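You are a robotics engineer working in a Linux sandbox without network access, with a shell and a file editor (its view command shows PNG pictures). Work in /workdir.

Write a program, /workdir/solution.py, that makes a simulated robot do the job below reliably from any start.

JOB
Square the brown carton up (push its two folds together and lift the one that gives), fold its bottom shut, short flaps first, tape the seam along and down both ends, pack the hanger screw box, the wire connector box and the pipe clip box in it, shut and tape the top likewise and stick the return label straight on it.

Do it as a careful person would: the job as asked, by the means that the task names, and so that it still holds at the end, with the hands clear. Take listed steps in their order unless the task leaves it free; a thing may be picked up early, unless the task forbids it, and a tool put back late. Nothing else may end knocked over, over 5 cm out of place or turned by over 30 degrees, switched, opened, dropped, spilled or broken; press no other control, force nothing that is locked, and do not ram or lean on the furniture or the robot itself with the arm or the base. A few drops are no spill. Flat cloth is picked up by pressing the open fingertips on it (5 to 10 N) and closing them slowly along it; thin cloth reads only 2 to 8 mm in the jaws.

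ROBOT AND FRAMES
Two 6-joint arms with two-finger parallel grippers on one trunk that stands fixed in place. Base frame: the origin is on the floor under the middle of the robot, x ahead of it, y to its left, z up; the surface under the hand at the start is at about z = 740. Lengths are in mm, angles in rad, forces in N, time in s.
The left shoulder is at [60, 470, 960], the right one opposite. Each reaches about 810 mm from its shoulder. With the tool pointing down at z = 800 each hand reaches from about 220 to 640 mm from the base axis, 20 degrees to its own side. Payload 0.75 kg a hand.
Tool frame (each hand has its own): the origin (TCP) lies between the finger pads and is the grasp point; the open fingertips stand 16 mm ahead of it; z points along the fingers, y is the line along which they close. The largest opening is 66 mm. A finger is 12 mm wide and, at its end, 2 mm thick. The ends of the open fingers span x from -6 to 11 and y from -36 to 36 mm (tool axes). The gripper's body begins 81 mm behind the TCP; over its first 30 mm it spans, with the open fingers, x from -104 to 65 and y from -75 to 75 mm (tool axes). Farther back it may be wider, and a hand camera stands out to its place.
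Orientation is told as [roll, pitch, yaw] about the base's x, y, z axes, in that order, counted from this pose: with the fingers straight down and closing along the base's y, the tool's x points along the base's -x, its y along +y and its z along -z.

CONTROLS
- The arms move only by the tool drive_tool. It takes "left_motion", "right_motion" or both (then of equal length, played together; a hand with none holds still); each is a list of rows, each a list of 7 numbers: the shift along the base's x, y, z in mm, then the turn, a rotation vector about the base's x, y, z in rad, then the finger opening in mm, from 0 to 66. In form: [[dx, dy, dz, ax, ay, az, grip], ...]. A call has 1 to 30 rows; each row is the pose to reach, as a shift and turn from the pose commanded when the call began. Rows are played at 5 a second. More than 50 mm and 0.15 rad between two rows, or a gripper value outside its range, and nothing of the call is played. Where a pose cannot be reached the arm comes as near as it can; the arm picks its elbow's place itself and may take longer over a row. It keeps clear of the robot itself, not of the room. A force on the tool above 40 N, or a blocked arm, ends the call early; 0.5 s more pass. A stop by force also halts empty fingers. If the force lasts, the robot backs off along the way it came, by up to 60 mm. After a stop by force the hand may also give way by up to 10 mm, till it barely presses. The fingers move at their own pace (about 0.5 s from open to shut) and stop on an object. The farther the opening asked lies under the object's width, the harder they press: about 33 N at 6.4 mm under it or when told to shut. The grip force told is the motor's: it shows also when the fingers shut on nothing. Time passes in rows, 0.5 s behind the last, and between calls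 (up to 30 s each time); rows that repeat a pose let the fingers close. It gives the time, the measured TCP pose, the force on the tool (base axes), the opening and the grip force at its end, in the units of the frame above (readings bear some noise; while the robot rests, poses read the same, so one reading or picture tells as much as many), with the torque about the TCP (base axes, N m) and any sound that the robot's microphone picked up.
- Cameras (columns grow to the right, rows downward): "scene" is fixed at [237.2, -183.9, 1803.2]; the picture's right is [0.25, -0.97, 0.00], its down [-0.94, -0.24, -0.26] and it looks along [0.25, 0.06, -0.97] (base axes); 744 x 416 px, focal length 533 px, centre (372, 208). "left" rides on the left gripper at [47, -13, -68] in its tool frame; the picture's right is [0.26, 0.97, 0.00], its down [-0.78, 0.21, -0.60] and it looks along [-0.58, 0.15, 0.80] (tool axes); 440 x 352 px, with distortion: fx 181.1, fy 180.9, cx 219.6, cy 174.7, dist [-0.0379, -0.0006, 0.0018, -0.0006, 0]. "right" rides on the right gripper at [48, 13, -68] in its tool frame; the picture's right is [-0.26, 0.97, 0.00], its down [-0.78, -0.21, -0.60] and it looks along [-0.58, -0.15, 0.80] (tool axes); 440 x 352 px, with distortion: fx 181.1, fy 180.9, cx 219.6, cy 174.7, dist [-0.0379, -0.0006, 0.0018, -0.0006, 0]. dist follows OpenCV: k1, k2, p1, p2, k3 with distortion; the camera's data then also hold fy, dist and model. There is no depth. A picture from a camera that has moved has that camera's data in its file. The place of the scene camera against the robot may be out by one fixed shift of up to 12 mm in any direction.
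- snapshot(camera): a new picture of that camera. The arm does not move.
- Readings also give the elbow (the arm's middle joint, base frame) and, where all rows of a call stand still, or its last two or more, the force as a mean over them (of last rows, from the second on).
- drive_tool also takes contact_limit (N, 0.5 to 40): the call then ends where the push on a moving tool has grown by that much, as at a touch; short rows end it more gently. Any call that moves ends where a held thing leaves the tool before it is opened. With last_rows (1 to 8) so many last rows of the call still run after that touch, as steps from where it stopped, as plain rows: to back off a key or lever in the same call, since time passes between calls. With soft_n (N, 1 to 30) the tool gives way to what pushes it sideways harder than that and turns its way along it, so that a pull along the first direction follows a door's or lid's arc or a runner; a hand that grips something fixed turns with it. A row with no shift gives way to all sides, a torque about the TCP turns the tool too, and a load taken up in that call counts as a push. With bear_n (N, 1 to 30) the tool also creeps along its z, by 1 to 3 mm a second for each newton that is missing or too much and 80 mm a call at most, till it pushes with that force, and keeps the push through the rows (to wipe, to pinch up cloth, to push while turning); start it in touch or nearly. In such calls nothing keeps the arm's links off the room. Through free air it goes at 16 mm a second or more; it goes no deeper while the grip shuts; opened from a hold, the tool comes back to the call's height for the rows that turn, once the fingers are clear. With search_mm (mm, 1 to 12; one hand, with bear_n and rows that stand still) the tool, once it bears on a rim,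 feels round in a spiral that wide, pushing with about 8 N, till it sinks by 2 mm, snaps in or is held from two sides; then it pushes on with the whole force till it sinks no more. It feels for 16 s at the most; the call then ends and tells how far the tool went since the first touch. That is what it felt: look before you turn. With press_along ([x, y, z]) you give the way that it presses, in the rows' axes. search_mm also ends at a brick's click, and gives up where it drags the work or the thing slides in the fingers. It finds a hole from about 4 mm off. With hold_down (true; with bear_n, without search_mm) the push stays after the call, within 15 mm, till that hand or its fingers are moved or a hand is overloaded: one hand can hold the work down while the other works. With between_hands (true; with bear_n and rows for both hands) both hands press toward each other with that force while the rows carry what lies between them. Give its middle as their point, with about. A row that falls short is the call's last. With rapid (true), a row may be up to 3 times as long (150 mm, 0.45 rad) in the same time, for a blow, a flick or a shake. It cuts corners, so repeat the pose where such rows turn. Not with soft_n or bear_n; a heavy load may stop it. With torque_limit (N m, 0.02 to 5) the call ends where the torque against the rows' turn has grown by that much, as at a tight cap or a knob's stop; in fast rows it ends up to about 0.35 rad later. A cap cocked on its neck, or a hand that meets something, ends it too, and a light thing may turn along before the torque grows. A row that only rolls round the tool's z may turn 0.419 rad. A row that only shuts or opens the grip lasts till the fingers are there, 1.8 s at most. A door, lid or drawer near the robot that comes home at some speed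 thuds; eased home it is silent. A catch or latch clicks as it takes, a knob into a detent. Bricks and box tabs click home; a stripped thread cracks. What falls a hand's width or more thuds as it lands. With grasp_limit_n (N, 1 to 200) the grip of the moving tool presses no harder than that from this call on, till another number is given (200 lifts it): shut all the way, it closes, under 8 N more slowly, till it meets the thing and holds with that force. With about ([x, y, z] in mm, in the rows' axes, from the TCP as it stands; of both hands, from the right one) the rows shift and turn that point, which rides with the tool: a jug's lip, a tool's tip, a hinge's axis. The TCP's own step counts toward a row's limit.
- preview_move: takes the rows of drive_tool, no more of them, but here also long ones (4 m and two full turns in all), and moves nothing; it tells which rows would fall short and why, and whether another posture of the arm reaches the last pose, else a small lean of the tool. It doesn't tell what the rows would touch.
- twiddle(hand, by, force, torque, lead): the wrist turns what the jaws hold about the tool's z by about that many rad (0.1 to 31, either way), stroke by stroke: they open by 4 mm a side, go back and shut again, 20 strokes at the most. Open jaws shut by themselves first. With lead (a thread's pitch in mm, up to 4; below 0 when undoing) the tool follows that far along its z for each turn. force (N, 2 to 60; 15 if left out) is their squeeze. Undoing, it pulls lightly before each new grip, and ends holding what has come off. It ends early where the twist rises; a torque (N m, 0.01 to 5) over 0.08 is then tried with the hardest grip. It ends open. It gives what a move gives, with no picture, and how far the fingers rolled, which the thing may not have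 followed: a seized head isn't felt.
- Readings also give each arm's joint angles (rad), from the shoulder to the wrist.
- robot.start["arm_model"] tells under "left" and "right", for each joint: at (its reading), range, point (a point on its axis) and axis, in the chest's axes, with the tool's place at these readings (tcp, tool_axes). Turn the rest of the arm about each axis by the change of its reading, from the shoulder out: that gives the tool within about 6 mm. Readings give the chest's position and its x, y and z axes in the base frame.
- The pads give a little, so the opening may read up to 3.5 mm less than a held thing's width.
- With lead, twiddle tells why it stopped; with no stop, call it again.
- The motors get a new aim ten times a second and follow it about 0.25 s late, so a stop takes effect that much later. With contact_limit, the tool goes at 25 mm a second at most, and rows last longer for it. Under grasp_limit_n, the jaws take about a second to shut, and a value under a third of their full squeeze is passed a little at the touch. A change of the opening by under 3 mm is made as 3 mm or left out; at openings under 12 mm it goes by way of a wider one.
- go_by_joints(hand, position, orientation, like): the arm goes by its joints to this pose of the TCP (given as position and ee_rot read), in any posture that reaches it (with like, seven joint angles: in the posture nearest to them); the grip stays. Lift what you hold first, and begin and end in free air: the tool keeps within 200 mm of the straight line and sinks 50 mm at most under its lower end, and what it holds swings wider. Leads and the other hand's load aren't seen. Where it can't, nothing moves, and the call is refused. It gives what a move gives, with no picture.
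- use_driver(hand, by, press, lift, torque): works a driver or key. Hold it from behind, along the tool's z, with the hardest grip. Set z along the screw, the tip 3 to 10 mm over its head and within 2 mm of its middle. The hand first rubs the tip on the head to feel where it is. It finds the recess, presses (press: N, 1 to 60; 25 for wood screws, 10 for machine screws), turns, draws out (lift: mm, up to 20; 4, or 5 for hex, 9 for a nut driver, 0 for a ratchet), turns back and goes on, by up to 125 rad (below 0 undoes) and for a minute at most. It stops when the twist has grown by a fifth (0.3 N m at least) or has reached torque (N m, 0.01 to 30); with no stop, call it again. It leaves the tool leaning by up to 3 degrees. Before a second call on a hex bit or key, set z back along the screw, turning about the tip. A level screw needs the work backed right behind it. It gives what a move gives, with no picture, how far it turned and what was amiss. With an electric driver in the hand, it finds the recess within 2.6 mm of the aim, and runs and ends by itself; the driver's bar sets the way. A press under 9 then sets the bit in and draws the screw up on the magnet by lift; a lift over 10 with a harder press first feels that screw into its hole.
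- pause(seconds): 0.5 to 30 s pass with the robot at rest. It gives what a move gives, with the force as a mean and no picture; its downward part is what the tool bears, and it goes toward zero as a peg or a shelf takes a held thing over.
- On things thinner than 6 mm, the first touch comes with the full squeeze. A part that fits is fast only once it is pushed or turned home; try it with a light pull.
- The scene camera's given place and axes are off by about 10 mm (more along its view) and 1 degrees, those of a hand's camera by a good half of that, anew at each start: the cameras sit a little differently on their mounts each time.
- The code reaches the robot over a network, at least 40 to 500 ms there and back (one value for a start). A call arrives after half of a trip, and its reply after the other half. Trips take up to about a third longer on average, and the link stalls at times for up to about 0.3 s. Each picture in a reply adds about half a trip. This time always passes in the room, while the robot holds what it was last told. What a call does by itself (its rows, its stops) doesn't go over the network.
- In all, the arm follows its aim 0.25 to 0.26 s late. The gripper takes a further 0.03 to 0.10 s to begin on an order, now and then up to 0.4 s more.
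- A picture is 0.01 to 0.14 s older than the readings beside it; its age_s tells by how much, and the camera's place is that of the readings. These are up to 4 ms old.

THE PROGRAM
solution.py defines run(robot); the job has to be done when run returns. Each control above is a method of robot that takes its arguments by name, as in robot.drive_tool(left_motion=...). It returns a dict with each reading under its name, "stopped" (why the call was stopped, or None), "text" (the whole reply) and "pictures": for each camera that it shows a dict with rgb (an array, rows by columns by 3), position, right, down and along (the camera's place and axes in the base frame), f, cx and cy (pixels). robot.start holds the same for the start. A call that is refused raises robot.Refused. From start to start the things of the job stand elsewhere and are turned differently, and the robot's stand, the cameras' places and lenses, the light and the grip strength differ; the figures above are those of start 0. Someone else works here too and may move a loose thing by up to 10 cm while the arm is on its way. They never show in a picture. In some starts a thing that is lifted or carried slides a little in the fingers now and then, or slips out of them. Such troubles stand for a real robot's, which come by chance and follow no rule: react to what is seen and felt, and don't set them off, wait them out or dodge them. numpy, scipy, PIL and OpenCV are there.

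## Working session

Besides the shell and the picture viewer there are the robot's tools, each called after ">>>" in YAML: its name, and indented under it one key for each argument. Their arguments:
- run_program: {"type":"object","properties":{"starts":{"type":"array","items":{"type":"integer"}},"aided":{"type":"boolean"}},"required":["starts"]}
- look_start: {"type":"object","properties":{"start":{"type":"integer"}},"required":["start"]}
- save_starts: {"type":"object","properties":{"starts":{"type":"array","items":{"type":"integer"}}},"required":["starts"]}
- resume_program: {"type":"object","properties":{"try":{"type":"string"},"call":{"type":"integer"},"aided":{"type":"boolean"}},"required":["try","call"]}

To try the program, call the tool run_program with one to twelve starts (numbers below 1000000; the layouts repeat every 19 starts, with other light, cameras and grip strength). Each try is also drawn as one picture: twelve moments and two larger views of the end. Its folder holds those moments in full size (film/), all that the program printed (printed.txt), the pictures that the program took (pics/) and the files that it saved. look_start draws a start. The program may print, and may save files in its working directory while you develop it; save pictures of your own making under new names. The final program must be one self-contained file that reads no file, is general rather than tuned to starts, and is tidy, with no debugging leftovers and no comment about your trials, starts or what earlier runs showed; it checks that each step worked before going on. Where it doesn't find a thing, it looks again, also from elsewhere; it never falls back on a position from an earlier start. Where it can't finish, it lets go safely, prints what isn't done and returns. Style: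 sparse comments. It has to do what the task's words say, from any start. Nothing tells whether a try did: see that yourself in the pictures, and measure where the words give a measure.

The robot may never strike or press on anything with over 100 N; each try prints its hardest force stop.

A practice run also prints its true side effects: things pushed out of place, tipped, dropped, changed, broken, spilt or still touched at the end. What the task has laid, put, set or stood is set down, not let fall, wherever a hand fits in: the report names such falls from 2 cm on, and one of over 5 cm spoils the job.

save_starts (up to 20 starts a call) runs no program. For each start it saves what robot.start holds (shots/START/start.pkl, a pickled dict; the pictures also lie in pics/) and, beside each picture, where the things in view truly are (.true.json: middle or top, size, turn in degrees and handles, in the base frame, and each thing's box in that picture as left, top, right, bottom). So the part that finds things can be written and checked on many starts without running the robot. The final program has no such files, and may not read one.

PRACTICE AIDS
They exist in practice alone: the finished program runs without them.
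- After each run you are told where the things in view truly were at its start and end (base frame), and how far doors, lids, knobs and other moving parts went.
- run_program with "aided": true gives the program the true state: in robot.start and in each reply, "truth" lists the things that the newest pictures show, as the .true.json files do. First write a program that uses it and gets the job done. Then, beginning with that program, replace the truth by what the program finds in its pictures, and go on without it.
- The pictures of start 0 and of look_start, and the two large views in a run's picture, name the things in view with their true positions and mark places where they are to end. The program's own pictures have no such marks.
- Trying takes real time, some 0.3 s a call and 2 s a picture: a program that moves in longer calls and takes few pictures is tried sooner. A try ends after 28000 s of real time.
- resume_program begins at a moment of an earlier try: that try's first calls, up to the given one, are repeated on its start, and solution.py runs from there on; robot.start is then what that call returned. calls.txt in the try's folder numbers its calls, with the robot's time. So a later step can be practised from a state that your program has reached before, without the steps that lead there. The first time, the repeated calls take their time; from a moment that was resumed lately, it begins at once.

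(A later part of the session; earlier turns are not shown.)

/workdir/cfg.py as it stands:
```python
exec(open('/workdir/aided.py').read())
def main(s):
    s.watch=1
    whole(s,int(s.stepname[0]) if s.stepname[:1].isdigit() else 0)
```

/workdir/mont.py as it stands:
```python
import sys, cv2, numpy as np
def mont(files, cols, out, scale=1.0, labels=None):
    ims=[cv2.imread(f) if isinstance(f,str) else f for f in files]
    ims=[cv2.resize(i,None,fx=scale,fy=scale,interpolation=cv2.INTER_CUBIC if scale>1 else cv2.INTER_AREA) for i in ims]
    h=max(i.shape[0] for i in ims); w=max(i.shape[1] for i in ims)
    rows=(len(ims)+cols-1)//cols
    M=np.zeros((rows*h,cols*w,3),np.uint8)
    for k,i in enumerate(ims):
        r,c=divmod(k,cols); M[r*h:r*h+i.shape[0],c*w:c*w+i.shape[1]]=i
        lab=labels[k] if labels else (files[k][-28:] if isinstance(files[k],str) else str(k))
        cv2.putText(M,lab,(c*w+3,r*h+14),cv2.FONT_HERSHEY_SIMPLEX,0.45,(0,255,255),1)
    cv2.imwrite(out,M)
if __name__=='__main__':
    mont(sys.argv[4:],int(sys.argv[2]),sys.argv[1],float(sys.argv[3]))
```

>>> run_program:
  starts: [1012,1013,1014,1015,1016,1017,1018,1019,1020,1021,1022,1023]
  aided: false

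```text
start 1012: the program ran to its end; ended at 1498 s after 828 calls; force stops 0; side effects: none; picture: runs/146_start1012/film.png
truly, at the start (base frame, mm): brown carton middle [520.0, -165.0, 742.0], turned -90.0 degrees; hanger screw box middle [398.0, 162.0, 760.0], turned 84.0 degrees; brown carton inside top [475.0, -165.0, 828.0], turned -90.0 degrees; wire connector box middle [503.0, 227.0, 760.0], turned -74.0 degrees; pipe clip box middle [512.0, 92.0, 758.0], turned 139.0 degrees; return label middle [620.0, 80.0, 815.0], turned -90.0 degrees; brown carton front bottom flap middle [426.0, -165.0, 742.0], turned to 0.0 degrees (shut 90.0, open 0.0); brown carton left bottom flap middle [430.0, -130.0, 749.0], turned to 0.0 degrees (shut 90.0, open 0.0); brown carton back bottom flap middle [426.0, -335.0, 752.0], turned to 0.0 degrees (shut 90.0, open 0.0); brown carton left wall middle [520.0, -130.0, 749.0], turned to 2.0 degrees (shut 90.0, open 0.0); brown carton back wall middle [520.0, -335.0, 752.0], turned to 178.0 degrees (shut 90.0, open 0.0); brown carton left top flap middle [610.0, -130.0, 749.0], turned to 0.0 degrees (shut 90.0, open 0.0); brown carton front top flap middle [614.0, -165.0, 742.0], turned to 0.0 degrees (shut 90.0, open 0.0); label feeder middle [646.0, 80.0, 777.0], turned -90.0 degrees; brown carton back top flap middle [614.0, -335.0, 752.0], turned to 0.0 degrees (shut 90.0, open 0.0)
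truly, at the end (base frame, mm): brown carton middle [563.0, -151.0, 792.0], turned -101.0 degrees; return label middle [440.0, -127.0, 845.0], turned 171.0 degrees; red tape gun middle [532.0, -598.0, 769.0], turned 11.0 degrees
truly, parts that move: brown carton front bottom flap turns from 90 (shut) to 0 (open) degrees: 0 at the start, -0.3 to 90.6 on the way, 90 at the end; brown carton left bottom flap turns from 90 (shut) to 0 (open) degrees: 0 at the start, -0.1 to 162.8 on the way, 89.7 at the end; brown carton back bottom flap turns from 90 (shut) to 0 (open) degrees: 0 at the start, 0 to 90.7 on the way, 90 at the end; brown carton left wall turns from 90 (shut) to 0 (open) degrees: 2 at the start, 2 to 135 on the way, 90.4 at the end; brown carton back wall turns from 90 (shut) to 0 (open) degrees: 178 at the start, 45 to 178 on the way, 89.6 at the end; brown carton left top flap turns from 90 (shut) to 0 (open) degrees: 0 at the start, -1.4 to 162.9 on the way, 98.2 at the end; brown carton front top flap turns from 90 (shut) to 0 (open) degrees: 0 at the start, -30.3 to 90.3 on the way, 90.1 at the end; brown carton back top flap turns from 90 (shut) to 0 (open) degrees: 0 at the start, -2.1 to 90.7 on the way, 90.2 at the end
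Trouble: the tape gun slipped from the fingers.
The carton is packed, taped and labelled.

start 1013: the program ran to its end; ended at 1589 s after 841 calls; force stops 1, the hardest at 40 N; side effects: none; picture: runs/146_start1013/film.png
truly, at the start (base frame, mm): brown carton middle [380.0, -304.0, 742.0], turned -82.0 degrees; hanger screw box middle [245.0, -114.0, 760.0], turned 113.0 degrees; brown carton inside top [336.0, -310.0, 828.0], turned -82.0 degrees; wire connector box middle [346.0, -65.0, 760.0], turned -73.0 degrees; pipe clip box middle [414.0, 110.0, 758.0], turned -59.0 degrees; return label middle [526.0, -131.0, 815.0], turned -62.0 degrees; brown carton left bottom flap middle [287.0, -281.0, 749.0], turned to 0.0 degrees (shut 90.0, open 0.0); brown carton left wall middle [376.0, -269.0, 749.0], turned to 2.0 degrees (shut 90.0, open 0.0); label feeder middle [548.0, -118.0, 777.0], turned -62.0 degrees; brown carton back bottom flap middle [310.0, -484.0, 752.0], turned to 0.0 degrees (shut 90.0, open 0.0); brown carton back wall middle [403.0, -472.0, 752.0], turned to 178.0 degrees (shut 90.0, open 0.0); brown carton front bottom flap middle [287.0, -316.0, 742.0], turned to 0.0 degrees (shut 90.0, open 0.0); brown carton left top flap middle [465.0, -257.0, 749.0], turned to 0.0 degrees (shut 90.0, open 0.0); brown carton back top flap middle [496.0, -460.0, 752.0], turned to 0.0 degrees (shut 90.0, open 0.0); brown carton front top flap middle [473.0, -291.0, 742.0], turned to 0.0 degrees (shut 90.0, open 0.0); red tape gun middle [439.0, -676.0, 769.0], turned 13.0 degrees
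truly, at the end (base frame, mm): brown carton middle [453.0, 86.0, 792.0], turned -85.0 degrees; return label middle [327.0, 64.0, 845.0], turned 6.0 degrees; red tape gun middle [445.0, -674.0, 769.0], turned 15.0 degrees; brown carton left wall middle [355.0, 196.0, 792.0], turned to 88.1 degrees (shut 90.0, open 0.0); brown carton left top flap middle [360.0, 154.0, 834.0], turned to 96.4 degrees (shut 90.0, open 0.0)
truly, parts that move: brown carton left bottom flap turns from 90 (shut) to 0 (open) degrees: 0 at the start, 0 to 162.9 on the way, 89.7 at the end; brown carton left wall turns from 90 (shut) to 0 (open) degrees: 2 at the start, 2 to 135 on the way, 88.1 at the end; brown carton back bottom flap turns from 90 (shut) to 0 (open) degrees: 0 at the start, -1.1 to 90.4 on the way, 90 at the end; brown carton back wall turns from 90 (shut) to 0 (open) degrees: 178 at the start, 45 to 178 on the way, 91.9 at the end; brown carton front bottom flap turns from 90 (shut) to 0 (open) degrees: 0 at the start, -1.1 to 90.4 on the way, 90 at the end; brown carton left top flap turns from 90 (shut) to 0 (open) degrees: 0 at the start, -0.1 to 162.5 on the way, 96.4 at the end; brown carton back top flap turns from 90 (shut) to 0 (open) degrees: 0 at the start, -1.7 to 90.5 on the way, 90.2 at the end; brown carton front top flap turns from 90 (shut) to 0 (open) degrees: 0 at the start, -43.1 to 90.3 on the way, 90.1 at the end
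Trouble: an arm was stopped on its way.
The carton is packed, taped and labelled.

start 1014: the program ran to its end; ended at 1512 s after 879 calls; force stops 0; side effects: none; picture: runs/146_start1014/film.png
truly, at the start (base frame, mm): brown carton middle [490.0, -387.0, 742.0], turned -72.0 degrees; hanger screw box middle [321.0, -33.0, 760.0], turned 163.0 degrees; brown carton inside top [448.0, -401.0, 828.0], turned -72.0 degrees; wire connector box middle [477.0, 54.0, 760.0], turned 143.0 degrees; pipe clip box middle [315.0, -216.0, 758.0], turned 151.0 degrees; return label middle [558.0, -148.0, 815.0], turned -107.0 degrees; brown carton left bottom flap middle [394.0, -382.0, 749.0], turned to 0.0 degrees (shut 90.0, open 0.0); brown carton front bottom flap middle [401.0, -416.0, 742.0], turned to 0.0 degrees (shut 90.0, open 0.0); brown carton left wall middle [479.0, -353.0, 749.0], turned to 2.0 degrees (shut 90.0, open 0.0); brown carton left top flap middle [564.0, -325.0, 749.0], turned to 0.0 degrees (shut 90.0, open 0.0); brown carton back bottom flap middle [455.0, -578.0, 752.0], turned to 0.0 degrees (shut 90.0, open 0.0); brown carton front top flap middle [579.0, -357.0, 742.0], turned to 0.0 degrees (shut 90.0, open 0.0); brown carton back wall middle [544.0, -548.0, 752.0], turned to 178.0 degrees (shut 90.0, open 0.0); label feeder middle [583.0, -156.0, 777.0], turned -107.0 degrees; brown carton back top flap middle [633.0, -518.0, 752.0], turned to 0.0 degrees (shut 90.0, open 0.0)
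truly, at the end (base frame, mm): brown carton middle [459.0, 91.0, 792.0], turned -92.0 degrees; brown carton inside top [372.0, 94.0, 748.0], turned -92.0 degrees; return label middle [328.0, 85.0, 845.0], turned -5.0 degrees; brown carton left wall middle [375.0, 212.0, 792.0], turned to 87.7 degrees (shut 90.0, open 0.0); brown carton left top flap middle [376.0, 169.0, 835.0], turned to 95.8 degrees (shut 90.0, open 0.0)
truly, parts that move: brown carton left bottom flap turns from 90 (shut) to 0 (open) degrees: 0 at the start, -0.1 to 162.6 on the way, 89.7 at the end; brown carton front bottom flap turns from 90 (shut) to 0 (open) degrees: 0 at the start, 0 to 90.3 on the way, 90 at the end; brown carton left wall turns from 90 (shut) to 0 (open) degrees: 2 at the start, 2 to 135 on the way, 87.7 at the end; brown carton left top flap turns from 90 (shut) to 0 (open) degrees: 0 at the start, -0.1 to 161.6 on the way, 95.8 at the end; brown carton back bottom flap turns from 90 (shut) to 0 (open) degrees: 0 at the start, 0 to 90.4 on the way, 90 at the end; brown carton front top flap turns from 90 (shut) to 0 (open) degrees: 0 at the start, -43.4 to 90.3 on the way, 90.1 at the end; brown carton back wall turns from 90 (shut) to 0 (open) degrees: 178 at the start, 45 to 178 on the way, 92.3 at the end; brown carton back top flap turns from 90 (shut) to 0 (open) degrees: 0 at the start, -2.2 to 90.5 on the way, 90.2 at the end
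Trouble: the tape gun slipped from the fingers.
The carton is packed, taped and labelled.

start 1015: the program ran to its end; ended at 1684 s after 902 calls; force stops 0; side effects: none; picture: runs/146_start1015/film.png
truly, at the start (base frame, mm): brown carton middle [448.0, -309.0, 742.0], turned -79.0 degrees; hanger screw box middle [378.0, 168.0, 760.0], turned -101.0 degrees; brown carton inside top [405.0, -318.0, 828.0], turned -79.0 degrees; wire connector box middle [445.0, 16.0, 760.0], turned -90.0 degrees; pipe clip box middle [391.0, -130.0, 758.0], turned -4.0 degrees; return label middle [531.0, -9.0, 815.0], turned -96.0 degrees; brown carton back bottom flap middle [390.0, -494.0, 752.0], turned to 0.0 degrees (shut 90.0, open 0.0); brown carton front bottom flap middle [357.0, -327.0, 742.0], turned to 0.0 degrees (shut 90.0, open 0.0); brown carton left bottom flap middle [353.0, -292.0, 749.0], turned to 0.0 degrees (shut 90.0, open 0.0); brown carton back wall middle [482.0, -475.0, 752.0], turned to 178.0 degrees (shut 90.0, open 0.0); brown carton left wall middle [442.0, -274.0, 749.0], turned to 2.0 degrees (shut 90.0, open 0.0); label feeder middle [557.0, -12.0, 777.0], turned -96.0 degrees; brown carton back top flap middle [574.0, -457.0, 752.0], turned to 0.0 degrees (shut 90.0, open 0.0); brown carton front top flap middle [540.0, -290.0, 742.0], turned to 0.0 degrees (shut 90.0, open 0.0); brown carton left top flap middle [530.0, -256.0, 749.0], turned to 0.0 degrees (shut 90.0, open 0.0); red tape gun middle [527.0, -723.0, 769.0], turned 23.0 degrees
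truly, at the end (base frame, mm): brown carton middle [482.0, 232.0, 792.0], turned -88.0 degrees; brown carton inside top [395.0, 229.0, 748.0], turned -88.0 degrees; return label middle [350.0, 221.0, 845.0], turned 1.0 degrees; brown carton left top flap middle [393.0, 306.0, 834.0], turned to 96.5 degrees (shut 90.0, open 0.0); brown carton left wall middle [390.0, 349.0, 792.0], turned to 88.3 degrees (shut 90.0, open 0.0); brown carton back top flap middle [351.0, 223.0, 843.0], turned to 90.2 degrees (shut 90.0, open 0.0); brown carton front top flap middle [438.0, 231.0, 843.0], turned to 90.1 degrees (shut 90.0, open 0.0); brown carton back wall middle [308.0, 222.0, 792.0], turned to 91.7 degrees (shut 90.0, open 0.0); brown carton right top flap middle [397.0, 148.0, 839.0], turned to 90.0 degrees (shut 90.0, open 0.0); red tape gun middle [530.0, -720.0, 769.0], turned 25.0 degrees
truly, parts that move: brown carton back bottom flap turns from 90 (shut) to 0 (open) degrees: 0 at the start, -0.6 to 90.5 on the way, 90 at the end; brown carton front bottom flap turns from 90 (shut) to 0 (open) degrees: 0 at the start, -0.2 to 90.5 on the way, 90 at the end; brown carton left bottom flap turns from 90 (shut) to 0 (open) degrees: 0 at the start, -0.1 to 162.8 on the way, 89.8 at the end; brown carton back wall turns from 90 (shut) to 0 (open) degrees: 178 at the start, 45 to 178 on the way, 91.7 at the end; brown carton left wall turns from 90 (shut) to 0 (open) degrees: 2 at the start, 2 to 135 on the way, 88.3 at the end; brown carton back top flap turns from 90 (shut) to 0 (open) degrees: 0 at the start, -2 to 90.5 on the way, 90.2 at the end; brown carton front top flap turns from 90 (shut) to 0 (open) degrees: 0 at the start, -43.5 to 90.3 on the way, 90.1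 at the end; brown carton left top flap turns from 90 (shut) to 0 (open) degrees: 0 at the start, -0.3 to 162.6 on the way, 96.5 at the end
The carton is packed, taped and labelled.

start 1016: the program ran to its end; ended at 1407 s after 744 calls; force stops 0; side effects: none; picture: runs/146_start1016/film.png
truly, at the start (base frame, mm): brown carton middle [460.0, -228.0, 742.0], turned -86.0 degrees; hanger screw box middle [366.0, 9.0, 760.0], turned 63.0 degrees; brown carton inside top [416.0, -232.0, 828.0], turned -86.0 degrees; wire connector box middle [389.0, 156.0, 760.0], turned 180.0 degrees; pipe clip box middle [484.0, -45.0, 758.0], turned -179.0 degrees; return label middle [559.0, 75.0, 815.0], turned -88.0 degrees; brown carton left bottom flap middle [368.0, -200.0, 749.0], turned to 0.0 degrees (shut 90.0, open 0.0); brown carton front bottom flap middle [366.0, -235.0, 742.0], turned to 0.0 degrees (shut 90.0, open 0.0); brown carton left wall middle [457.0, -193.0, 749.0], turned to 2.0 degrees (shut 90.0, open 0.0); label feeder middle [585.0, 76.0, 777.0], turned -88.0 degrees; brown carton back bottom flap middle [379.0, -405.0, 752.0], turned to 0.0 degrees (shut 90.0, open 0.0); brown carton left top flap middle [547.0, -187.0, 749.0], turned to 0.0 degrees (shut 90.0, open 0.0); brown carton front top flap middle [554.0, -221.0, 742.0], turned to 0.0 degrees (shut 90.0, open 0.0); brown carton back wall middle [473.0, -398.0, 752.0], turned to 178.0 degrees (shut 90.0, open 0.0); brown carton back top flap middle [566.0, -391.0, 752.0], turned to 0.0 degrees (shut 90.0, open 0.0)
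truly, at the end (base frame, mm): brown carton middle [476.0, -162.0, 792.0], turned -97.0 degrees; return label middle [348.0, -150.0, 845.0], turned 173.0 degrees; brown carton right wall middle [375.0, -275.0, 792.0], turned to 88.1 degrees (shut 90.0, open 0.0); brown carton right top flap middle [379.0, -232.0, 839.0], turned to 90.0 degrees (shut 90.0, open 0.0)
truly, parts that move: brown carton left bottom flap turns from 90 (shut) to 0 (open) degrees: 0 at the start, -0.1 to 162.1 on the way, 89.7 at the end; brown carton front bottom flap turns from 90 (shut) to 0 (open) degrees: 0 at the start, 0 to 90.4 on the way, 90 at the end; brown carton left wall turns from 90 (shut) to 0 (open) degrees: 2 at the start, 2 to 135 on the way, 88.1 at the end; brown carton back bottom flap turns from 90 (shut) to 0 (open) degrees: 0 at the start, 0 to 90.4 on the way, 90 at the end; brown carton left top flap turns from 90 (shut) to 0 (open) degrees: 0 at the start, -0.1 to 161.6 on the way, 96.4 at the end; brown carton front top flap turns from 90 (shut) to 0 (open) degrees: 0 at the start, -39.3 to 90.3 on the way, 90.1 at the end; brown carton back wall turns from 90 (shut) to 0 (open) degrees: 178 at the start, 45 to 178 on the way, 91.9 at the end; brown carton back top flap turns from 90 (shut) to 0 (open) degrees: 0 at the start, -1.1 to 90.5 on the way, 90.3 at the end
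The carton is packed, taped and labelled.

start 1017: the program ran to its end; ended at 1426 s after 784 calls; force stops 0; side effects: none; picture: runs/146_start1017/film.png
truly, at the start (base frame, mm): hanger screw box middle [381.0, 8.0, 760.0], turned 58.0 degrees; brown carton inside top [511.0, -248.0, 828.0], turned -95.0 degrees; wire connector box middle [390.0, 151.0, 760.0], turned 118.0 degrees; pipe clip box middle [364.0, -146.0, 758.0], turned -3.0 degrees; return label middle [576.0, 27.0, 815.0], turned -110.0 degrees; brown carton back bottom flap middle [448.0, -413.0, 752.0], turned to 0.0 degrees (shut 90.0, open 0.0); brown carton front bottom flap middle [462.0, -244.0, 742.0], turned to 0.0 degrees (shut 90.0, open 0.0); brown carton left bottom flap middle [469.0, -209.0, 749.0], turned to 0.0 degrees (shut 90.0, open 0.0); brown carton back wall middle [542.0, -421.0, 752.0], turned to 178.0 degrees (shut 90.0, open 0.0); brown carton left wall middle [559.0, -217.0, 749.0], turned to 2.0 degrees (shut 90.0, open 0.0); brown carton back top flap middle [635.0, -429.0, 752.0], turned to 0.0 degrees (shut 90.0, open 0.0); brown carton front top flap middle [649.0, -259.0, 742.0], turned to 0.0 degrees (shut 90.0, open 0.0); brown carton left top flap middle [648.0, -224.0, 749.0], turned to 0.0 degrees (shut 90.0, open 0.0); red tape gun middle [512.0, -640.0, 769.0], turned 27.0 degrees; label feeder middle [600.0, 18.0, 777.0], turned -110.0 degrees
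truly, at the end (base frame, mm): brown carton middle [472.0, -164.0, 792.0], turned -98.0 degrees; return label middle [345.0, -147.0, 845.0], turned 173.0 degrees; red tape gun middle [508.0, -642.0, 769.0], turned 27.0 degrees; brown carton right wall middle [369.0, -276.0, 792.0], turned to 88.0 degrees (shut 90.0, open 0.0); brown carton right top flap middle [373.0, -233.0, 839.0], turned to 89.9 degrees (shut 90.0, open 0.0)
truly, parts that move: brown carton back bottom flap turns from 90 (shut) to 0 (open) degrees: 0 at the start, 0 to 90.4 on the way, 90 at the end; brown carton front bottom flap turns from 90 (shut) to 0 (open) degrees: 0 at the start, 0 to 90.4 on the way, 90 at the end; brown carton left bottom flap turns from 90 (shut) to 0 (open) degrees: 0 at the start, -0.2 to 162.6 on the way, 89.7 at the end; brown carton back wall turns from 90 (shut) to 0 (open) degrees: 178 at the start, 45 to 178 on the way, 92 at the end; brown carton left wall turns from 90 (shut) to 0 (open) degrees: 2 at the start, 2 to 135 on the way, 88 at the end; brown carton back top flap turns from 90 (shut) to 0 (open) degrees: 0 at the start, -2.1 to 90.5 on the way, 90.2 at the end; brown carton front top flap turns from 90 (shut) to 0 (open) degrees: 0 at the start, -44.2 to 90.3 on the way, 90.1 at the end; brown carton left top flap turns from 90 (shut) to 0 (open) degrees: 0 at the start, -0.3 to 162.5 on the way, 96.2 at the end
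The carton is packed, taped and labelled.

start 1018: the program ran to its end; ended at 1541 s after 767 calls; force stops 0; side effects: none; picture: runs/146_start1018/film.png
truly, at the start (base frame, mm): hanger screw box middle [375.0, 135.0, 760.0], turned -91.0 degrees; brown carton inside top [407.0, -211.0, 828.0], turned -83.0 degrees; wire connector box middle [500.0, 114.0, 760.0], turned -157.0 degrees; pipe clip box middle [458.0, -4.0, 758.0], turned 168.0 degrees; return label middle [652.0, 80.0, 815.0], turned -107.0 degrees; brown carton left bottom flap middle [358.0, -182.0, 749.0], turned to 0.0 degrees (shut 90.0, open 0.0); brown carton front bottom flap middle [358.0, -218.0, 742.0], turned to 0.0 degrees (shut 90.0, open 0.0); brown carton left wall middle [447.0, -171.0, 749.0], turned to 2.0 degrees (shut 90.0, open 0.0); brown carton left top flap middle [536.0, -159.0, 749.0], turned to 0.0 degrees (shut 90.0, open 0.0); brown carton front top flap middle [544.0, -194.0, 742.0], turned to 0.0 degrees (shut 90.0, open 0.0); brown carton back bottom flap middle [380.0, -386.0, 752.0], turned to 0.0 degrees (shut 90.0, open 0.0); brown carton back wall middle [473.0, -374.0, 752.0], turned to 178.0 degrees (shut 90.0, open 0.0); brown carton back top flap middle [566.0, -362.0, 752.0], turned to 0.0 degrees (shut 90.0, open 0.0)
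truly, at the end (base frame, mm): brown carton middle [503.0, -108.0, 792.0], turned -87.0 degrees; return label middle [373.0, -115.0, 845.0], turned 179.0 degrees
truly, parts that move: brown carton left bottom flap turns from 90 (shut) to 0 (open) degrees: 0 at the start, -0.1 to 162.9 on the way, 89.8 at the end; brown carton front bottom flap turns from 90 (shut) to 0 (open) degrees: 0 at the start, -0.9 to 90.6 on the way, 90 at the end; brown carton left wall turns from 90 (shut) to 0 (open) degrees: 2 at the start, 2 to 135 on the way, 90.8 at the end; brown carton left top flap turns from 90 (shut) to 0 (open) degrees: 0 at the start, -1.4 to 162.8 on the way, 97.3 at the end; brown carton front top flap turns from 90 (shut) to 0 (open) degrees: 0 at the start, -37.5 to 90.3 on the way, 90.1 at the end; brown carton back bottom flap turns from 90 (shut) to 0 (open) degrees: 0 at the start, -0.7 to 90.8 on the way, 90 at the end; brown carton back wall turns from 90 (shut) to 0 (open) degrees: 178 at the start, 45 to 178 on the way, 89.2 at the end; brown carton back top flap turns from 90 (shut) to 0 (open) degrees: 0 at the start, -2 to 90.6 on the way, 90.2 at the end
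The carton is packed, taped and labelled.

start 1019: the program ran to its end; ended at 1642 s after 789 calls; force stops 0; side effects: none; picture: runs/146_start1019/film.png
truly, at the start (base frame, mm): hanger screw box middle [371.0, 75.0, 760.0], turned 82.0 degrees; brown carton inside top [493.0, -273.0, 828.0], turned -103.0 degrees; wire connector box middle [473.0, 34.0, 760.0], turned -37.0 degrees; pipe clip box middle [483.0, -72.0, 758.0], turned 103.0 degrees; return label middle [570.0, -20.0, 815.0], turned -90.0 degrees; brown carton back bottom flap middle [408.0, -429.0, 752.0], turned to 0.0 degrees (shut 90.0, open 0.0); brown carton front bottom flap middle [445.0, -263.0, 742.0], turned to 0.0 degrees (shut 90.0, open 0.0); brown carton left bottom flap middle [457.0, -229.0, 749.0], turned to 0.0 degrees (shut 90.0, open 0.0); label feeder middle [596.0, -20.0, 777.0], turned -90.0 degrees; brown carton back wall middle [500.0, -449.0, 752.0], turned to 178.0 degrees (shut 90.0, open 0.0); brown carton left wall middle [545.0, -249.0, 749.0], turned to 2.0 degrees (shut 90.0, open 0.0); brown carton back top flap middle [592.0, -469.0, 752.0], turned to 0.0 degrees (shut 90.0, open 0.0); brown carton front top flap middle [629.0, -303.0, 742.0], turned to 0.0 degrees (shut 90.0, open 0.0); brown carton left top flap middle [632.0, -268.0, 749.0], turned to 0.0 degrees (shut 90.0, open 0.0)
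truly, at the end (base frame, mm): brown carton middle [514.0, 220.0, 792.0], turned -88.0 degrees; brown carton inside top [427.0, 217.0, 748.0], turned -88.0 degrees; return label middle [386.0, 210.0, 845.0], turned 3.0 degrees; brown carton left top flap middle [425.0, 294.0, 834.0], turned to 97.0 degrees (shut 90.0, open 0.0); brown carton left wall middle [422.0, 336.0, 792.0], turned to 88.3 degrees (shut 90.0, open 0.0); brown carton back top flap middle [383.0, 211.0, 843.0], turned to 90.2 degrees (shut 90.0, open 0.0); brown carton front top flap middle [470.0, 219.0, 843.0], turned to 90.1 degrees (shut 90.0, open 0.0); brown carton back wall middle [340.0, 209.0, 792.0], turned to 91.7 degrees (shut 90.0, open 0.0); red tape gun middle [494.0, -694.0, 769.0], turned 11.0 degrees; brown carton right top flap middle [429.0, 136.0, 839.0], turned to 89.9 degrees (shut 90.0, open 0.0)
truly, parts that move: brown carton back bottom flap turns from 90 (shut) to 0 (open) degrees: 0 at the start, 0 to 90.5 on the way, 90 at the end; brown carton front bottom flap turns from 90 (shut) to 0 (open) degrees: 0 at the start, -0.3 to 90.4 on the way, 90 at the end; brown carton left bottom flap turns from 90 (shut) to 0 (open) degrees: 0 at the start, -0.1 to 162.9 on the way, 89.7 at the end; brown carton back wall turns from 90 (shut) to 0 (open) degrees: 178 at the start, 45 to 178 on the way, 91.7 at the end; brown carton left wall turns from 90 (shut) to 0 (open) degrees: 2 at the start, 2 to 135 on the way, 88.3 at the end; brown carton back top flap turns from 90 (shut) to 0 (open) degrees: 0 at the start, -1.6 to 90.5 on the way, 90.2 at the end; brown carton front top flap turns from 90 (shut) to 0 (open) degrees: 0 at the start, -39.6 to 90.3 on the way, 90.1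 at the end; brown carton left top flap turns from 90 (shut) to 0 (open) degrees: 0 at the start, -0.1 to 162.2 on the way, 97 at the end
The carton is packed, taped and labelled.

start 1020: the program ran to its end; ended at 534 s after 262 calls; force stops 1, the hardest at 40 N; side effects: none; picture: runs/146_start1020/film.png
truly, at the start (base frame, mm): brown carton middle [450.0, -238.0, 742.0], turned -85.0 degrees; hanger screw box middle [342.0, 116.0, 760.0], turned 77.0 degrees; brown carton inside top [406.0, -242.0, 828.0], turned -85.0 degrees; wire connector box middle [474.0, 124.0, 760.0], turned 95.0 degrees; pipe clip box middle [354.0, -37.0, 758.0], turned 9.0 degrees; return label middle [605.0, 19.0, 815.0], turned -66.0 degrees; brown carton left bottom flap middle [357.0, -211.0, 749.0], turned to 0.0 degrees (shut 90.0, open 0.0); brown carton front bottom flap middle [357.0, -246.0, 742.0], turned to 0.0 degrees (shut 90.0, open 0.0); brown carton left wall middle [447.0, -203.0, 749.0], turned to 2.0 degrees (shut 90.0, open 0.0); brown carton back bottom flap middle [372.0, -415.0, 752.0], turned to 0.0 degrees (shut 90.0, open 0.0); brown carton left top flap middle [536.0, -195.0, 749.0], turned to 0.0 degrees (shut 90.0, open 0.0); label feeder middle [628.0, 29.0, 777.0], turned -66.0 degrees; brown carton back wall middle [465.0, -407.0, 752.0], turned to 178.0 degrees (shut 90.0, open 0.0); brown carton front top flap middle [543.0, -229.0, 742.0], turned to 0.0 degrees (shut 90.0, open 0.0); brown carton back top flap middle [559.0, -399.0, 752.0], turned to 0.0 degrees (shut 90.0, open 0.0)
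truly, at the end (base frame, mm): brown carton middle [345.0, -189.0, 876.0], turned -17.0 degrees; hanger screw box middle [403.0, 357.0, 760.0], turned -180.0 degrees; brown carton inside top [370.0, -106.0, 921.0], turned -17.0 degrees; wire connector box middle [521.0, 329.0, 760.0], turned -179.0 degrees; pipe clip box middle [510.0, 239.0, 758.0], turned -89.0 degrees; return label middle [605.0, 19.0, 815.0], turned -66.0 degrees; brown carton front bottom flap middle [344.0, -190.0, 970.0], turned to -1.2 degrees (shut 90.0, open 0.0); red tape gun middle [527.0, -689.0, 769.0], turned 3.0 degrees
truly, parts that move: brown carton left bottom flap turns from 90 (shut) to 0 (open) degrees: 0 at the start, -0.2 to 12.5 on the way, 1.2 at the end; brown carton front bottom flap turns from 90 (shut) to 0 (open) degrees: 0 at the start, -7.6 to 1.3 on the way, -1.2 at the end; brown carton left wall turns from 90 (shut) to 0 (open) degrees: 2 at the start, 2 to 135 on the way, 57 at the end; brown carton back bottom flap turns from 90 (shut) to 0 (open) degrees: 0 at the start, -7.7 to 1.4 on the way, -0.6 at the end; brown carton left top flap turns from 90 (shut) to 0 (open) degrees: 0 at the start, -0.2 to 0 on the way, -0.2 at the end; brown carton back wall turns from 90 (shut) to 0 (open) degrees: 178 at the start, 45 to 178 on the way, 123 at the end; brown carton front top flap turns from 90 (shut) to 0 (open) degrees: 0 at the start, -1.4 to 1.9 on the way, 0.4 at the end; brown carton back top flap turns from 90 (shut) to 0 (open) degrees: 0 at the start, -0.4 to 1.7 on the way, 0.8 at the end
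Trouble: an arm was stopped on its way.
Trouble: the carton is not where it stood.
Trouble: the carton is not where it stood.
Trouble: the carton is not where it stood.
Trouble: the carton is not where it stood.
Trouble: the carton is not where it stood.
Trouble: the carton is not where it stood.
Trouble: the carton is not where it stood.
Trouble: the carton is not where it stood.
Trouble: the carton is not where it stood.
Trouble: the carton is not where it stood.
Trouble: the carton is not where it stood.
Trouble: the carton is not where it stood.
Not done: shut and tape its bottom; turn it over; open its top; pack the wire connector box; pack the pipe clip box; pack the hanger screw box; shut and tape its top; stick the label on.

start 1021: the program ran to its end; ended at 2330 s after 1166 calls; force stops 0; side effects: none; picture: runs/146_start1021/film.png
truly, at the start (base frame, mm): brown carton middle [449.0, -262.0, 742.0], turned -104.0 degrees; hanger screw box middle [351.0, 96.0, 760.0], turned -93.0 degrees; brown carton inside top [406.0, -251.0, 828.0], turned -104.0 degrees; wire connector box middle [475.0, 209.0, 760.0], turned 83.0 degrees; pipe clip box middle [372.0, -27.0, 758.0], turned -175.0 degrees; return label middle [509.0, -2.0, 815.0], turned -59.0 degrees; brown carton left bottom flap middle [370.0, -205.0, 749.0], turned to 0.0 degrees (shut 90.0, open 0.0); brown carton front bottom flap middle [358.0, -238.0, 742.0], turned to 0.0 degrees (shut 90.0, open 0.0); brown carton left wall middle [457.0, -228.0, 749.0], turned to 2.0 degrees (shut 90.0, open 0.0); brown carton back bottom flap middle [315.0, -403.0, 752.0], turned to 0.0 degrees (shut 90.0, open 0.0); label feeder middle [531.0, 11.0, 777.0], turned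 -59.0 degrees; brown carton left top flap middle [545.0, -250.0, 749.0], turned to 0.0 degrees (shut 90.0, open 0.0); brown carton back wall middle [406.0, -426.0, 752.0], turned to 178.0 degrees (shut 90.0, open 0.0); brown carton front top flap middle [540.0, -285.0, 742.0], turned to 0.0 degrees (shut 90.0, open 0.0); brown carton back top flap middle [497.0, -450.0, 752.0], turned to 0.0 degrees (shut 90.0, open 0.0)
truly, at the end (base frame, mm): brown carton middle [453.0, 164.0, 792.0], turned -89.0 degrees; brown carton inside top [366.0, 162.0, 748.0], turned -89.0 degrees; return label middle [322.0, 152.0, 845.0], turned 2.0 degrees; brown carton left top flap middle [365.0, 239.0, 834.0], turned to 96.9 degrees (shut 90.0, open 0.0); brown carton left wall middle [363.0, 282.0, 792.0], turned to 88.7 degrees (shut 90.0, open 0.0); red tape gun middle [493.0, -650.0, 789.0], turned -29.0 degrees; brown carton back top flap middle [322.0, 157.0, 843.0], turned to 90.2 degrees (shut 90.0, open 0.0); brown carton front top flap middle [409.0, 163.0, 843.0], turned to 90.1 degrees (shut 90.0, open 0.0); brown carton back wall middle [279.0, 156.0, 792.0], turned to 91.3 degrees (shut 90.0, open 0.0)
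truly, parts that move: brown carton left bottom flap turns from 90 (shut) to 0 (open) degrees: 0 at the start, -0.2 to 161.2 on the way, 89.7 at the end; brown carton front bottom flap turns from 90 (shut) to 0 (open) degrees: 0 at the start, -0.3 to 90.5 on the way, 90 at the end; brown carton left wall turns from 90 (shut) to 0 (open) degrees: 2 at the start, 2 to 135 on the way, 88.7 at the end; brown carton back bottom flap turns from 90 (shut) to 0 (open) degrees: 0 at the start, 0 to 90.5 on the way, 90 at the end; brown carton left top flap turns from 90 (shut) to 0 (open) degrees: 0 at the start, -1.6 to 162.8 on the way, 96.9 at the end; brown carton back wall turns from 90 (shut) to 0 (open) degrees: 178 at the start, 45 to 178 on the way, 91.3 at the end; brown carton front top flap turns from 90 (shut) to 0 (open) degrees: 0 at the start, -43.1 to 90.3 on the way, 90.1 at the end; brown carton back top flap turns from 90 (shut) to 0 (open) degrees: 0 at the start, -2.3 to 90.6 on the way, 90.2 at the end
Trouble: the tape gun slipped from the fingers.
Trouble: the tape gun stays on edge.
Trouble: the tape gun stays on edge.
Trouble: the tape gun stays on edge.
Trouble: the tape gun stays on edge.
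The carton is packed, taped and labelled. The tape gun is not back in its place.

start 1022: the program ran to its end; ended at 1456 s after 765 calls; force stops 0; side effects: none; picture: runs/146_start1022/film.png
truly, at the start (base frame, mm): brown carton middle [418.0, -254.0, 742.0], turned -66.0 degrees; hanger screw box middle [344.0, 67.0, 760.0], turned -82.0 degrees; brown carton inside top [377.0, -272.0, 828.0], turned -66.0 degrees; wire connector box middle [493.0, 138.0, 760.0], turned 22.0 degrees; pipe clip box middle [452.0, -35.0, 758.0], turned -3.0 degrees; return label middle [641.0, -62.0, 815.0], turned -112.0 degrees; brown carton back wall middle [488.0, -409.0, 752.0], turned to 178.0 degrees (shut 90.0, open 0.0); brown carton back bottom flap middle [402.0, -447.0, 752.0], turned to 0.0 degrees (shut 90.0, open 0.0); brown carton left wall middle [404.0, -222.0, 749.0], turned to 2.0 degrees (shut 90.0, open 0.0); brown carton front bottom flap middle [333.0, -292.0, 742.0], turned to 0.0 degrees (shut 90.0, open 0.0); brown carton left bottom flap middle [322.0, -259.0, 749.0], turned to 0.0 degrees (shut 90.0, open 0.0); brown carton back top flap middle [573.0, -370.0, 752.0], turned to 0.0 degrees (shut 90.0, open 0.0); brown carton front top flap middle [504.0, -215.0, 742.0], turned to 0.0 degrees (shut 90.0, open 0.0); brown carton left top flap middle [486.0, -185.0, 749.0], turned to 0.0 degrees (shut 90.0, open 0.0); red tape gun middle [545.0, -638.0, 769.0], turned 27.0 degrees; label feeder middle [665.0, -71.0, 777.0], turned -112.0 degrees
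truly, at the end (base frame, mm): brown carton middle [518.0, -235.0, 792.0], turned -92.0 degrees; return label middle [391.0, -229.0, 845.0], turned 178.0 degrees; brown carton right top flap middle [429.0, -310.0, 839.0], turned to 89.9 degrees (shut 90.0, open 0.0); brown carton right wall middle [427.0, -354.0, 792.0], turned to 90.5 degrees (shut 90.0, open 0.0); brown carton back top flap middle [388.0, -230.0, 843.0], turned to 90.2 degrees (shut 90.0, open 0.0); red tape gun middle [547.0, -636.0, 769.0], turned 29.0 degrees
truly, parts that move: brown carton back wall turns from 90 (shut) to 0 (open) degrees: 178 at the start, 45 to 178 on the way, 89.5 at the end; brown carton back bottom flap turns from 90 (shut) to 0 (open) degrees: 0 at the start, -0.8 to 90.8 on the way, 90 at the end; brown carton left wall turns from 90 (shut) to 0 (open) degrees: 2 at the start, 2 to 135 on the way, 90.5 at the end; brown carton front bottom flap turns from 90 (shut) to 0 (open) degrees: 0 at the start, -0.8 to 90.7 on the way, 90 at the end; brown carton left bottom flap turns from 90 (shut) to 0 (open) degrees: 0 at the start, -0.1 to 162.4 on the way, 89.7 at the end; brown carton back top flap turns from 90 (shut) to 0 (open) degrees: 0 at the start, -2.3 to 90.6 on the way, 90.2 at the end; brown carton front top flap turns from 90 (shut) to 0 (open) degrees: 0 at the start, -34.6 to 90.3 on the way, 90.1 at the end; brown carton left top flap turns from 90 (shut) to 0 (open) degrees: 0 at the start, -1.2 to 162.7 on the way, 97 at the end
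The carton is packed, taped and labelled.

start 1023: the program ran to its end; ended at 1419 s after 787 calls; force stops 0; side effects: none; picture: runs/146_start1023/film.png
truly, at the start (base frame, mm): brown carton middle [420.0, -265.0, 742.0], turned -90.0 degrees; hanger screw box middle [275.0, -30.0, 760.0], turned 95.0 degrees; brown carton inside top [375.0, -265.0, 828.0], turned -90.0 degrees; wire connector box middle [435.0, 76.0, 760.0], turned -72.0 degrees; pipe clip box middle [405.0, -83.0, 758.0], turned -132.0 degrees; return label middle [520.0, -20.0, 815.0], turned -90.0 degrees; brown carton back wall middle [420.0, -435.0, 752.0], turned to 178.0 degrees (shut 90.0, open 0.0); brown carton back bottom flap middle [326.0, -435.0, 752.0], turned to 0.0 degrees (shut 90.0, open 0.0); brown carton front bottom flap middle [326.0, -265.0, 742.0], turned to 0.0 degrees (shut 90.0, open 0.0); brown carton back top flap middle [514.0, -435.0, 752.0], turned to 0.0 degrees (shut 90.0, open 0.0); brown carton left wall middle [420.0, -230.0, 749.0], turned to 2.0 degrees (shut 90.0, open 0.0); brown carton left bottom flap middle [330.0, -230.0, 749.0], turned to 0.0 degrees (shut 90.0, open 0.0); brown carton front top flap middle [514.0, -265.0, 742.0], turned to 0.0 degrees (shut 90.0, open 0.0); brown carton left top flap middle [510.0, -230.0, 749.0], turned to 0.0 degrees (shut 90.0, open 0.0); label feeder middle [546.0, -20.0, 777.0], turned -90.0 degrees; red tape gun middle [444.0, -696.0, 769.0], turned 10.0 degrees
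truly, at the end (base frame, mm): brown carton middle [448.0, -244.0, 792.0], turned -95.0 degrees; return label middle [321.0, -236.0, 845.0], turned 178.0 degrees; brown carton right top flap middle [353.0, -318.0, 839.0], turned to 90.0 degrees (shut 90.0, open 0.0); brown carton right wall middle [351.0, -361.0, 792.0], turned to 88.1 degrees (shut 90.0, open 0.0); red tape gun middle [444.0, -695.0, 769.0], turned 12.0 degrees; brown carton back top flap middle [317.0, -239.0, 843.0], turned to 90.2 degrees (shut 90.0, open 0.0); brown carton front top flap middle [405.0, -241.0, 843.0], turned to 90.1 degrees (shut 90.0, open 0.0); brown carton back wall middle [274.0, -236.0, 792.0], turned to 91.9 degrees (shut 90.0, open 0.0)
truly, parts that move: brown carton back wall turns from 90 (shut) to 0 (open) degrees: 178 at the start, 45 to 178 on the way, 91.9 at the end; brown carton back bottom flap turns from 90 (shut) to 0 (open) degrees: 0 at the start, 0 to 90.4 on the way, 90 at the end; brown carton front bottom flap turns from 90 (shut) to 0 (open) degrees: 0 at the start, -0.3 to 90.4 on the way, 90 at the end; brown carton back top flap turns from 90 (shut) to 0 (open) degrees: 0 at the start, -1.3 to 90.5 on the way, 90.2 at the end; brown carton left wall turns from 90 (shut) to 0 (open) degrees: 2 at the start, 2 to 135 on the way, 88.1 at the end; brown carton left bottom flap turns from 90 (shut) to 0 (open) degrees: 0 at the start, -0.1 to 162.9 on the way, 89.7 at the end; brown carton front top flap turns from 90 (shut) to 0 (open) degrees: 0 at the start, -39.1 to 90.3 on the way, 90.1 at the end; brown carton left top flap turns from 90 (shut) to 0 (open) degrees: 0 at the start, -0.1 to 162.8 on the way, 96.5 at the end
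The carton is packed, taped and labelled.
```

```bash
cd /workdir; python3 ends.py 146; cat ends.py | head -30; ls runs/146_start1020 runs/146_start1020/film; tail -5 runs/146_start1020/calls.txt | cut -c1-300; grep -n -i "stop" runs/146_start1020/calls.txt | cut -c1-300 | head; cat dev.py
```

```text
"""end-wall pictures of the tape checks in plain runs: ends.py RUN [starts]"""
import sys,glob,os,re,json,cv2,numpy as np
from mont import mont
run=sys.argv[1]; ims=[];labs=[]; every='all' in sys.argv; want=[a for a in sys.argv[2:] if a!='all']
for d in sorted(glob.glob(f'/workdir/runs/{run}_start*'),key=lambda d:int(d.split('start')[-1])):
    s=d.split('start')[-1]
    if want and s not in want: continue
    fs=sorted(glob.glob(d+'/pics/*.json'),key=lambda f:int(os.path.basename(f).split('_')[0])); J=[json.load(open(f)) for f in fs]
    pairs=[(i,J[i]['position'][2]) for i in range(2,len(fs)-1) if fs[i].endswith('left.json') and fs[i+1].endswith('right.json') and 'scene' in fs[i-1] and 'scene' in fs[i-2]
           and J[i]['along'][1]<-.7 and J[i+1]['along'][1]>.7]
    bottom=[i for i,z in pairs if z>965]; top=[i for i,z in pairs if z<=965]
    for tag,i in ([('b',i) for i in bottom]+[('t',i) for i in top]) if every else [('b',(bottom or [None])[-1]),('t',(top or [None])[-1])]:
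        for j in 0,1:
            if i is None: ims.append(np.zeros((170,240,3),np.uint8)); labs.append(s+' none'); continue
            im=cv2.imread(fs[i+j][:-5]+'.png')[::-1,::-1]; ims.append(np.ascontiguousarray(im[165:335,100:340])); labs.append(f'{s} {tag} {os.path.basename(fs[i+j])[:-5]}')
mont(ims,8,'/workdir/v/a.png',1.0,labs)
runs/146_start1020:
calls.txt
film
film.png
pics
printed.txt
solution.py

runs/146_start1020/film:
00_0s.png
01_48s.png
02_88s.png
03_151s.png
04_187s.png
05_261s.png
06_331s.png
07_409s.png
08_461s.png
09_488s.png
10_507s.png
11_534s.png
258 527.6 s snapshot
259 529.9 s drive_tool
260 531.3 s drive_tool
261 532.6 s go_by_joints
262 533.8 s go_by_joints
"""Harness: logging, truth, saving and resuming. Not part of the final program."""
import sys, os, glob, pickle, json, time, traceback, types
import numpy as np
np.set_printoptions(precision=1, suppress=True, linewidth=220)
def source(): return '\n\n'.join(open(f).read() for f in sorted(glob.glob('/workdir/src/[a-z]_*.py')))
def load():
    m=types.ModuleType('sol'); sys.modules['sol']=m
    for f in sorted(glob.glob('/workdir/src/[a-z]_*.py')): exec(compile(open(f).read(),f,'exec'),m.__dict__)
    return m
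def key(r): return '%.1f_%.0f_%.0f'%(r['clock'],r['left_position'][0],r['right_position'][0])
def run(robot):
    import cv2; cv2.setNumThreads(1)
    S=load(); cfg={}
    exec(compile(open('/workdir/cfg.py').read(),'cfg','exec'),S.__dict__)
    logf=open('log.txt','a'); t0=time.time()
    def log(*a): print(*[np.round(x,1) if isinstance(x,(float,np.ndarray)) else x for x in a],file=logf,flush=True)
    S.log=log; S.print=log
    I=lambda v:'('+','.join('%.0f'%x for x in v)+')'
    S.I=I
    class Dev(S.Aided if hasattr(S,'Aided') else S.Job):
        n=0; npic=0; verbose=True
        def call(s,control,**a):
            before={h:s.pose(h) for h in S.HANDS}
            t1=time.time(); c1=s.read['clock']; r=super().call(control,**a); s.n+=1; print(control,len(a.get('left_motion',a.get('right_motion',[]))),'bear_n' in a,round(s.read['clock']-c1,2),round(time.time()-t1,2),file=open('times.txt','a'))
            if 'truth' in r and control=='snapshot':
                s.seen=[t['name'].replace('brown carton ','') for t in r['truth']]
                s.truth={**s.truth,**dict(zip(s.seen,r['truth']))}
            if control=='snapshot':
                s.npic+=1; c=a['camera']; who=[f.name for f in traceback.extract_stack() if f.filename.startswith('/workdir/src') or f.filename=='cfg']
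                pic={k:v for k,v in r['pictures'][c].items() if k!='rgb'}
                import cv2; os.makedirs('p',exist_ok=True); cv2.imwrite(f'p/{s.n:04d}_{c}.png',r['pictures'][c]['rgb'][...,::-1])
                v=S.View.of({**pic,'rgb':r['pictures'][c]['rgb']}); v=v if s.camera is None else v.moved(s.camera[:3],s.camera[3:]) if c=='scene' else v.carried(s.reading(c),s.pose(c),s.errors[c][6:])
                pickle.dump(dict(view=(v.eye,v.axes,v.focal,v.centre),carton=hasattr(s,'carton') and (s.carton.c,s.carton.az),flaps=dict(s.flaps),held=getattr(s,'held',None),pic=pic,truth=r.get('truth'),who=who,pose={h:s.pose(h) for h in S.HANDS},jaws=dict(s.jaws),step=s.stepname),open(f'p/{s.n:04d}_{c}.pkl','wb'))
            if control=='drive_tool':
                ex={k:v for k,v in r.items() if k not in ('clock','stopped','text','pictures','truth','chest position','chest axes') and not k.startswith(('left_','right_')) and 'joints allow' not in k and 'stop' not in k}
                txt=''
                for h in S.HANDS:
                    if h+'_motion' in a:
                        want=s.cmd[h][0]+np.array(a[h+'_motion'][-1][:3])
                        txt+=f" {h[0].upper()}{I(s.pose(h)[0])} lag{I(want-s.pose(h)[0])} F{I(s.force(h))} g{s.opening(h):.0f}"
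                opt=''.join(f' {k[:4]}{v}' for k,v in a.items() if k in('bear_n','contact_limit'))
                bad=(' !!'+r['stopped'][:70] if r['stopped'] else '')+(' '+str(ex)[:150] if ex else '')
                print(f'#{s.n}{txt}{opt}{bad}',file=logf,flush=True)
            return r
    if robot.start['clock']>0:
        want=[float(x) for x in key(robot.start).split('_')]
        fs=sorted([f for f in glob.glob('/workdir/runs/*_start%s/st_*.pkl'%open('/workdir/resume.txt').read().strip()) if np.allclose([float(x) for x in f[:-4].split('_')[-3:]],want,atol=np.array([1.5,12,12]))],key=os.path.getmtime)
        if not fs: raise SystemExit('no state '+key(robot.start))
        job=Dev.__new__(Dev); job.__dict__.update(pickle.load(open(fs[-1],'rb'))); job.robot=robot; job.read=robot.start; job.__dict__.setdefault('unsure',set(S.HANDS))
    else:
        job=Dev(robot); job.truth={t['name'].replace('brown carton ',''):t for t in robot.start.get('truth',[])}; job.seen=list(job.truth); job.stepname=''
    def mark(name):
        job.stepname=name
        pickle.dump({k:v for k,v in job.__dict__.items() if k not in('robot','mark','play')},open(f'st_{job.n}_{key(job.read)}.pkl','wb'))
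        log(f'== {name} @call {job.n} pics {job.npic} clock {job.read["clock"]:.0f} real {time.time()-t0:.0f} cpu {time.process_time():.0f}')
    job.mark=mark
    try: S.main(job)
    except Exception: log(traceback.format_exc()[-900:])
    mark('end')
```

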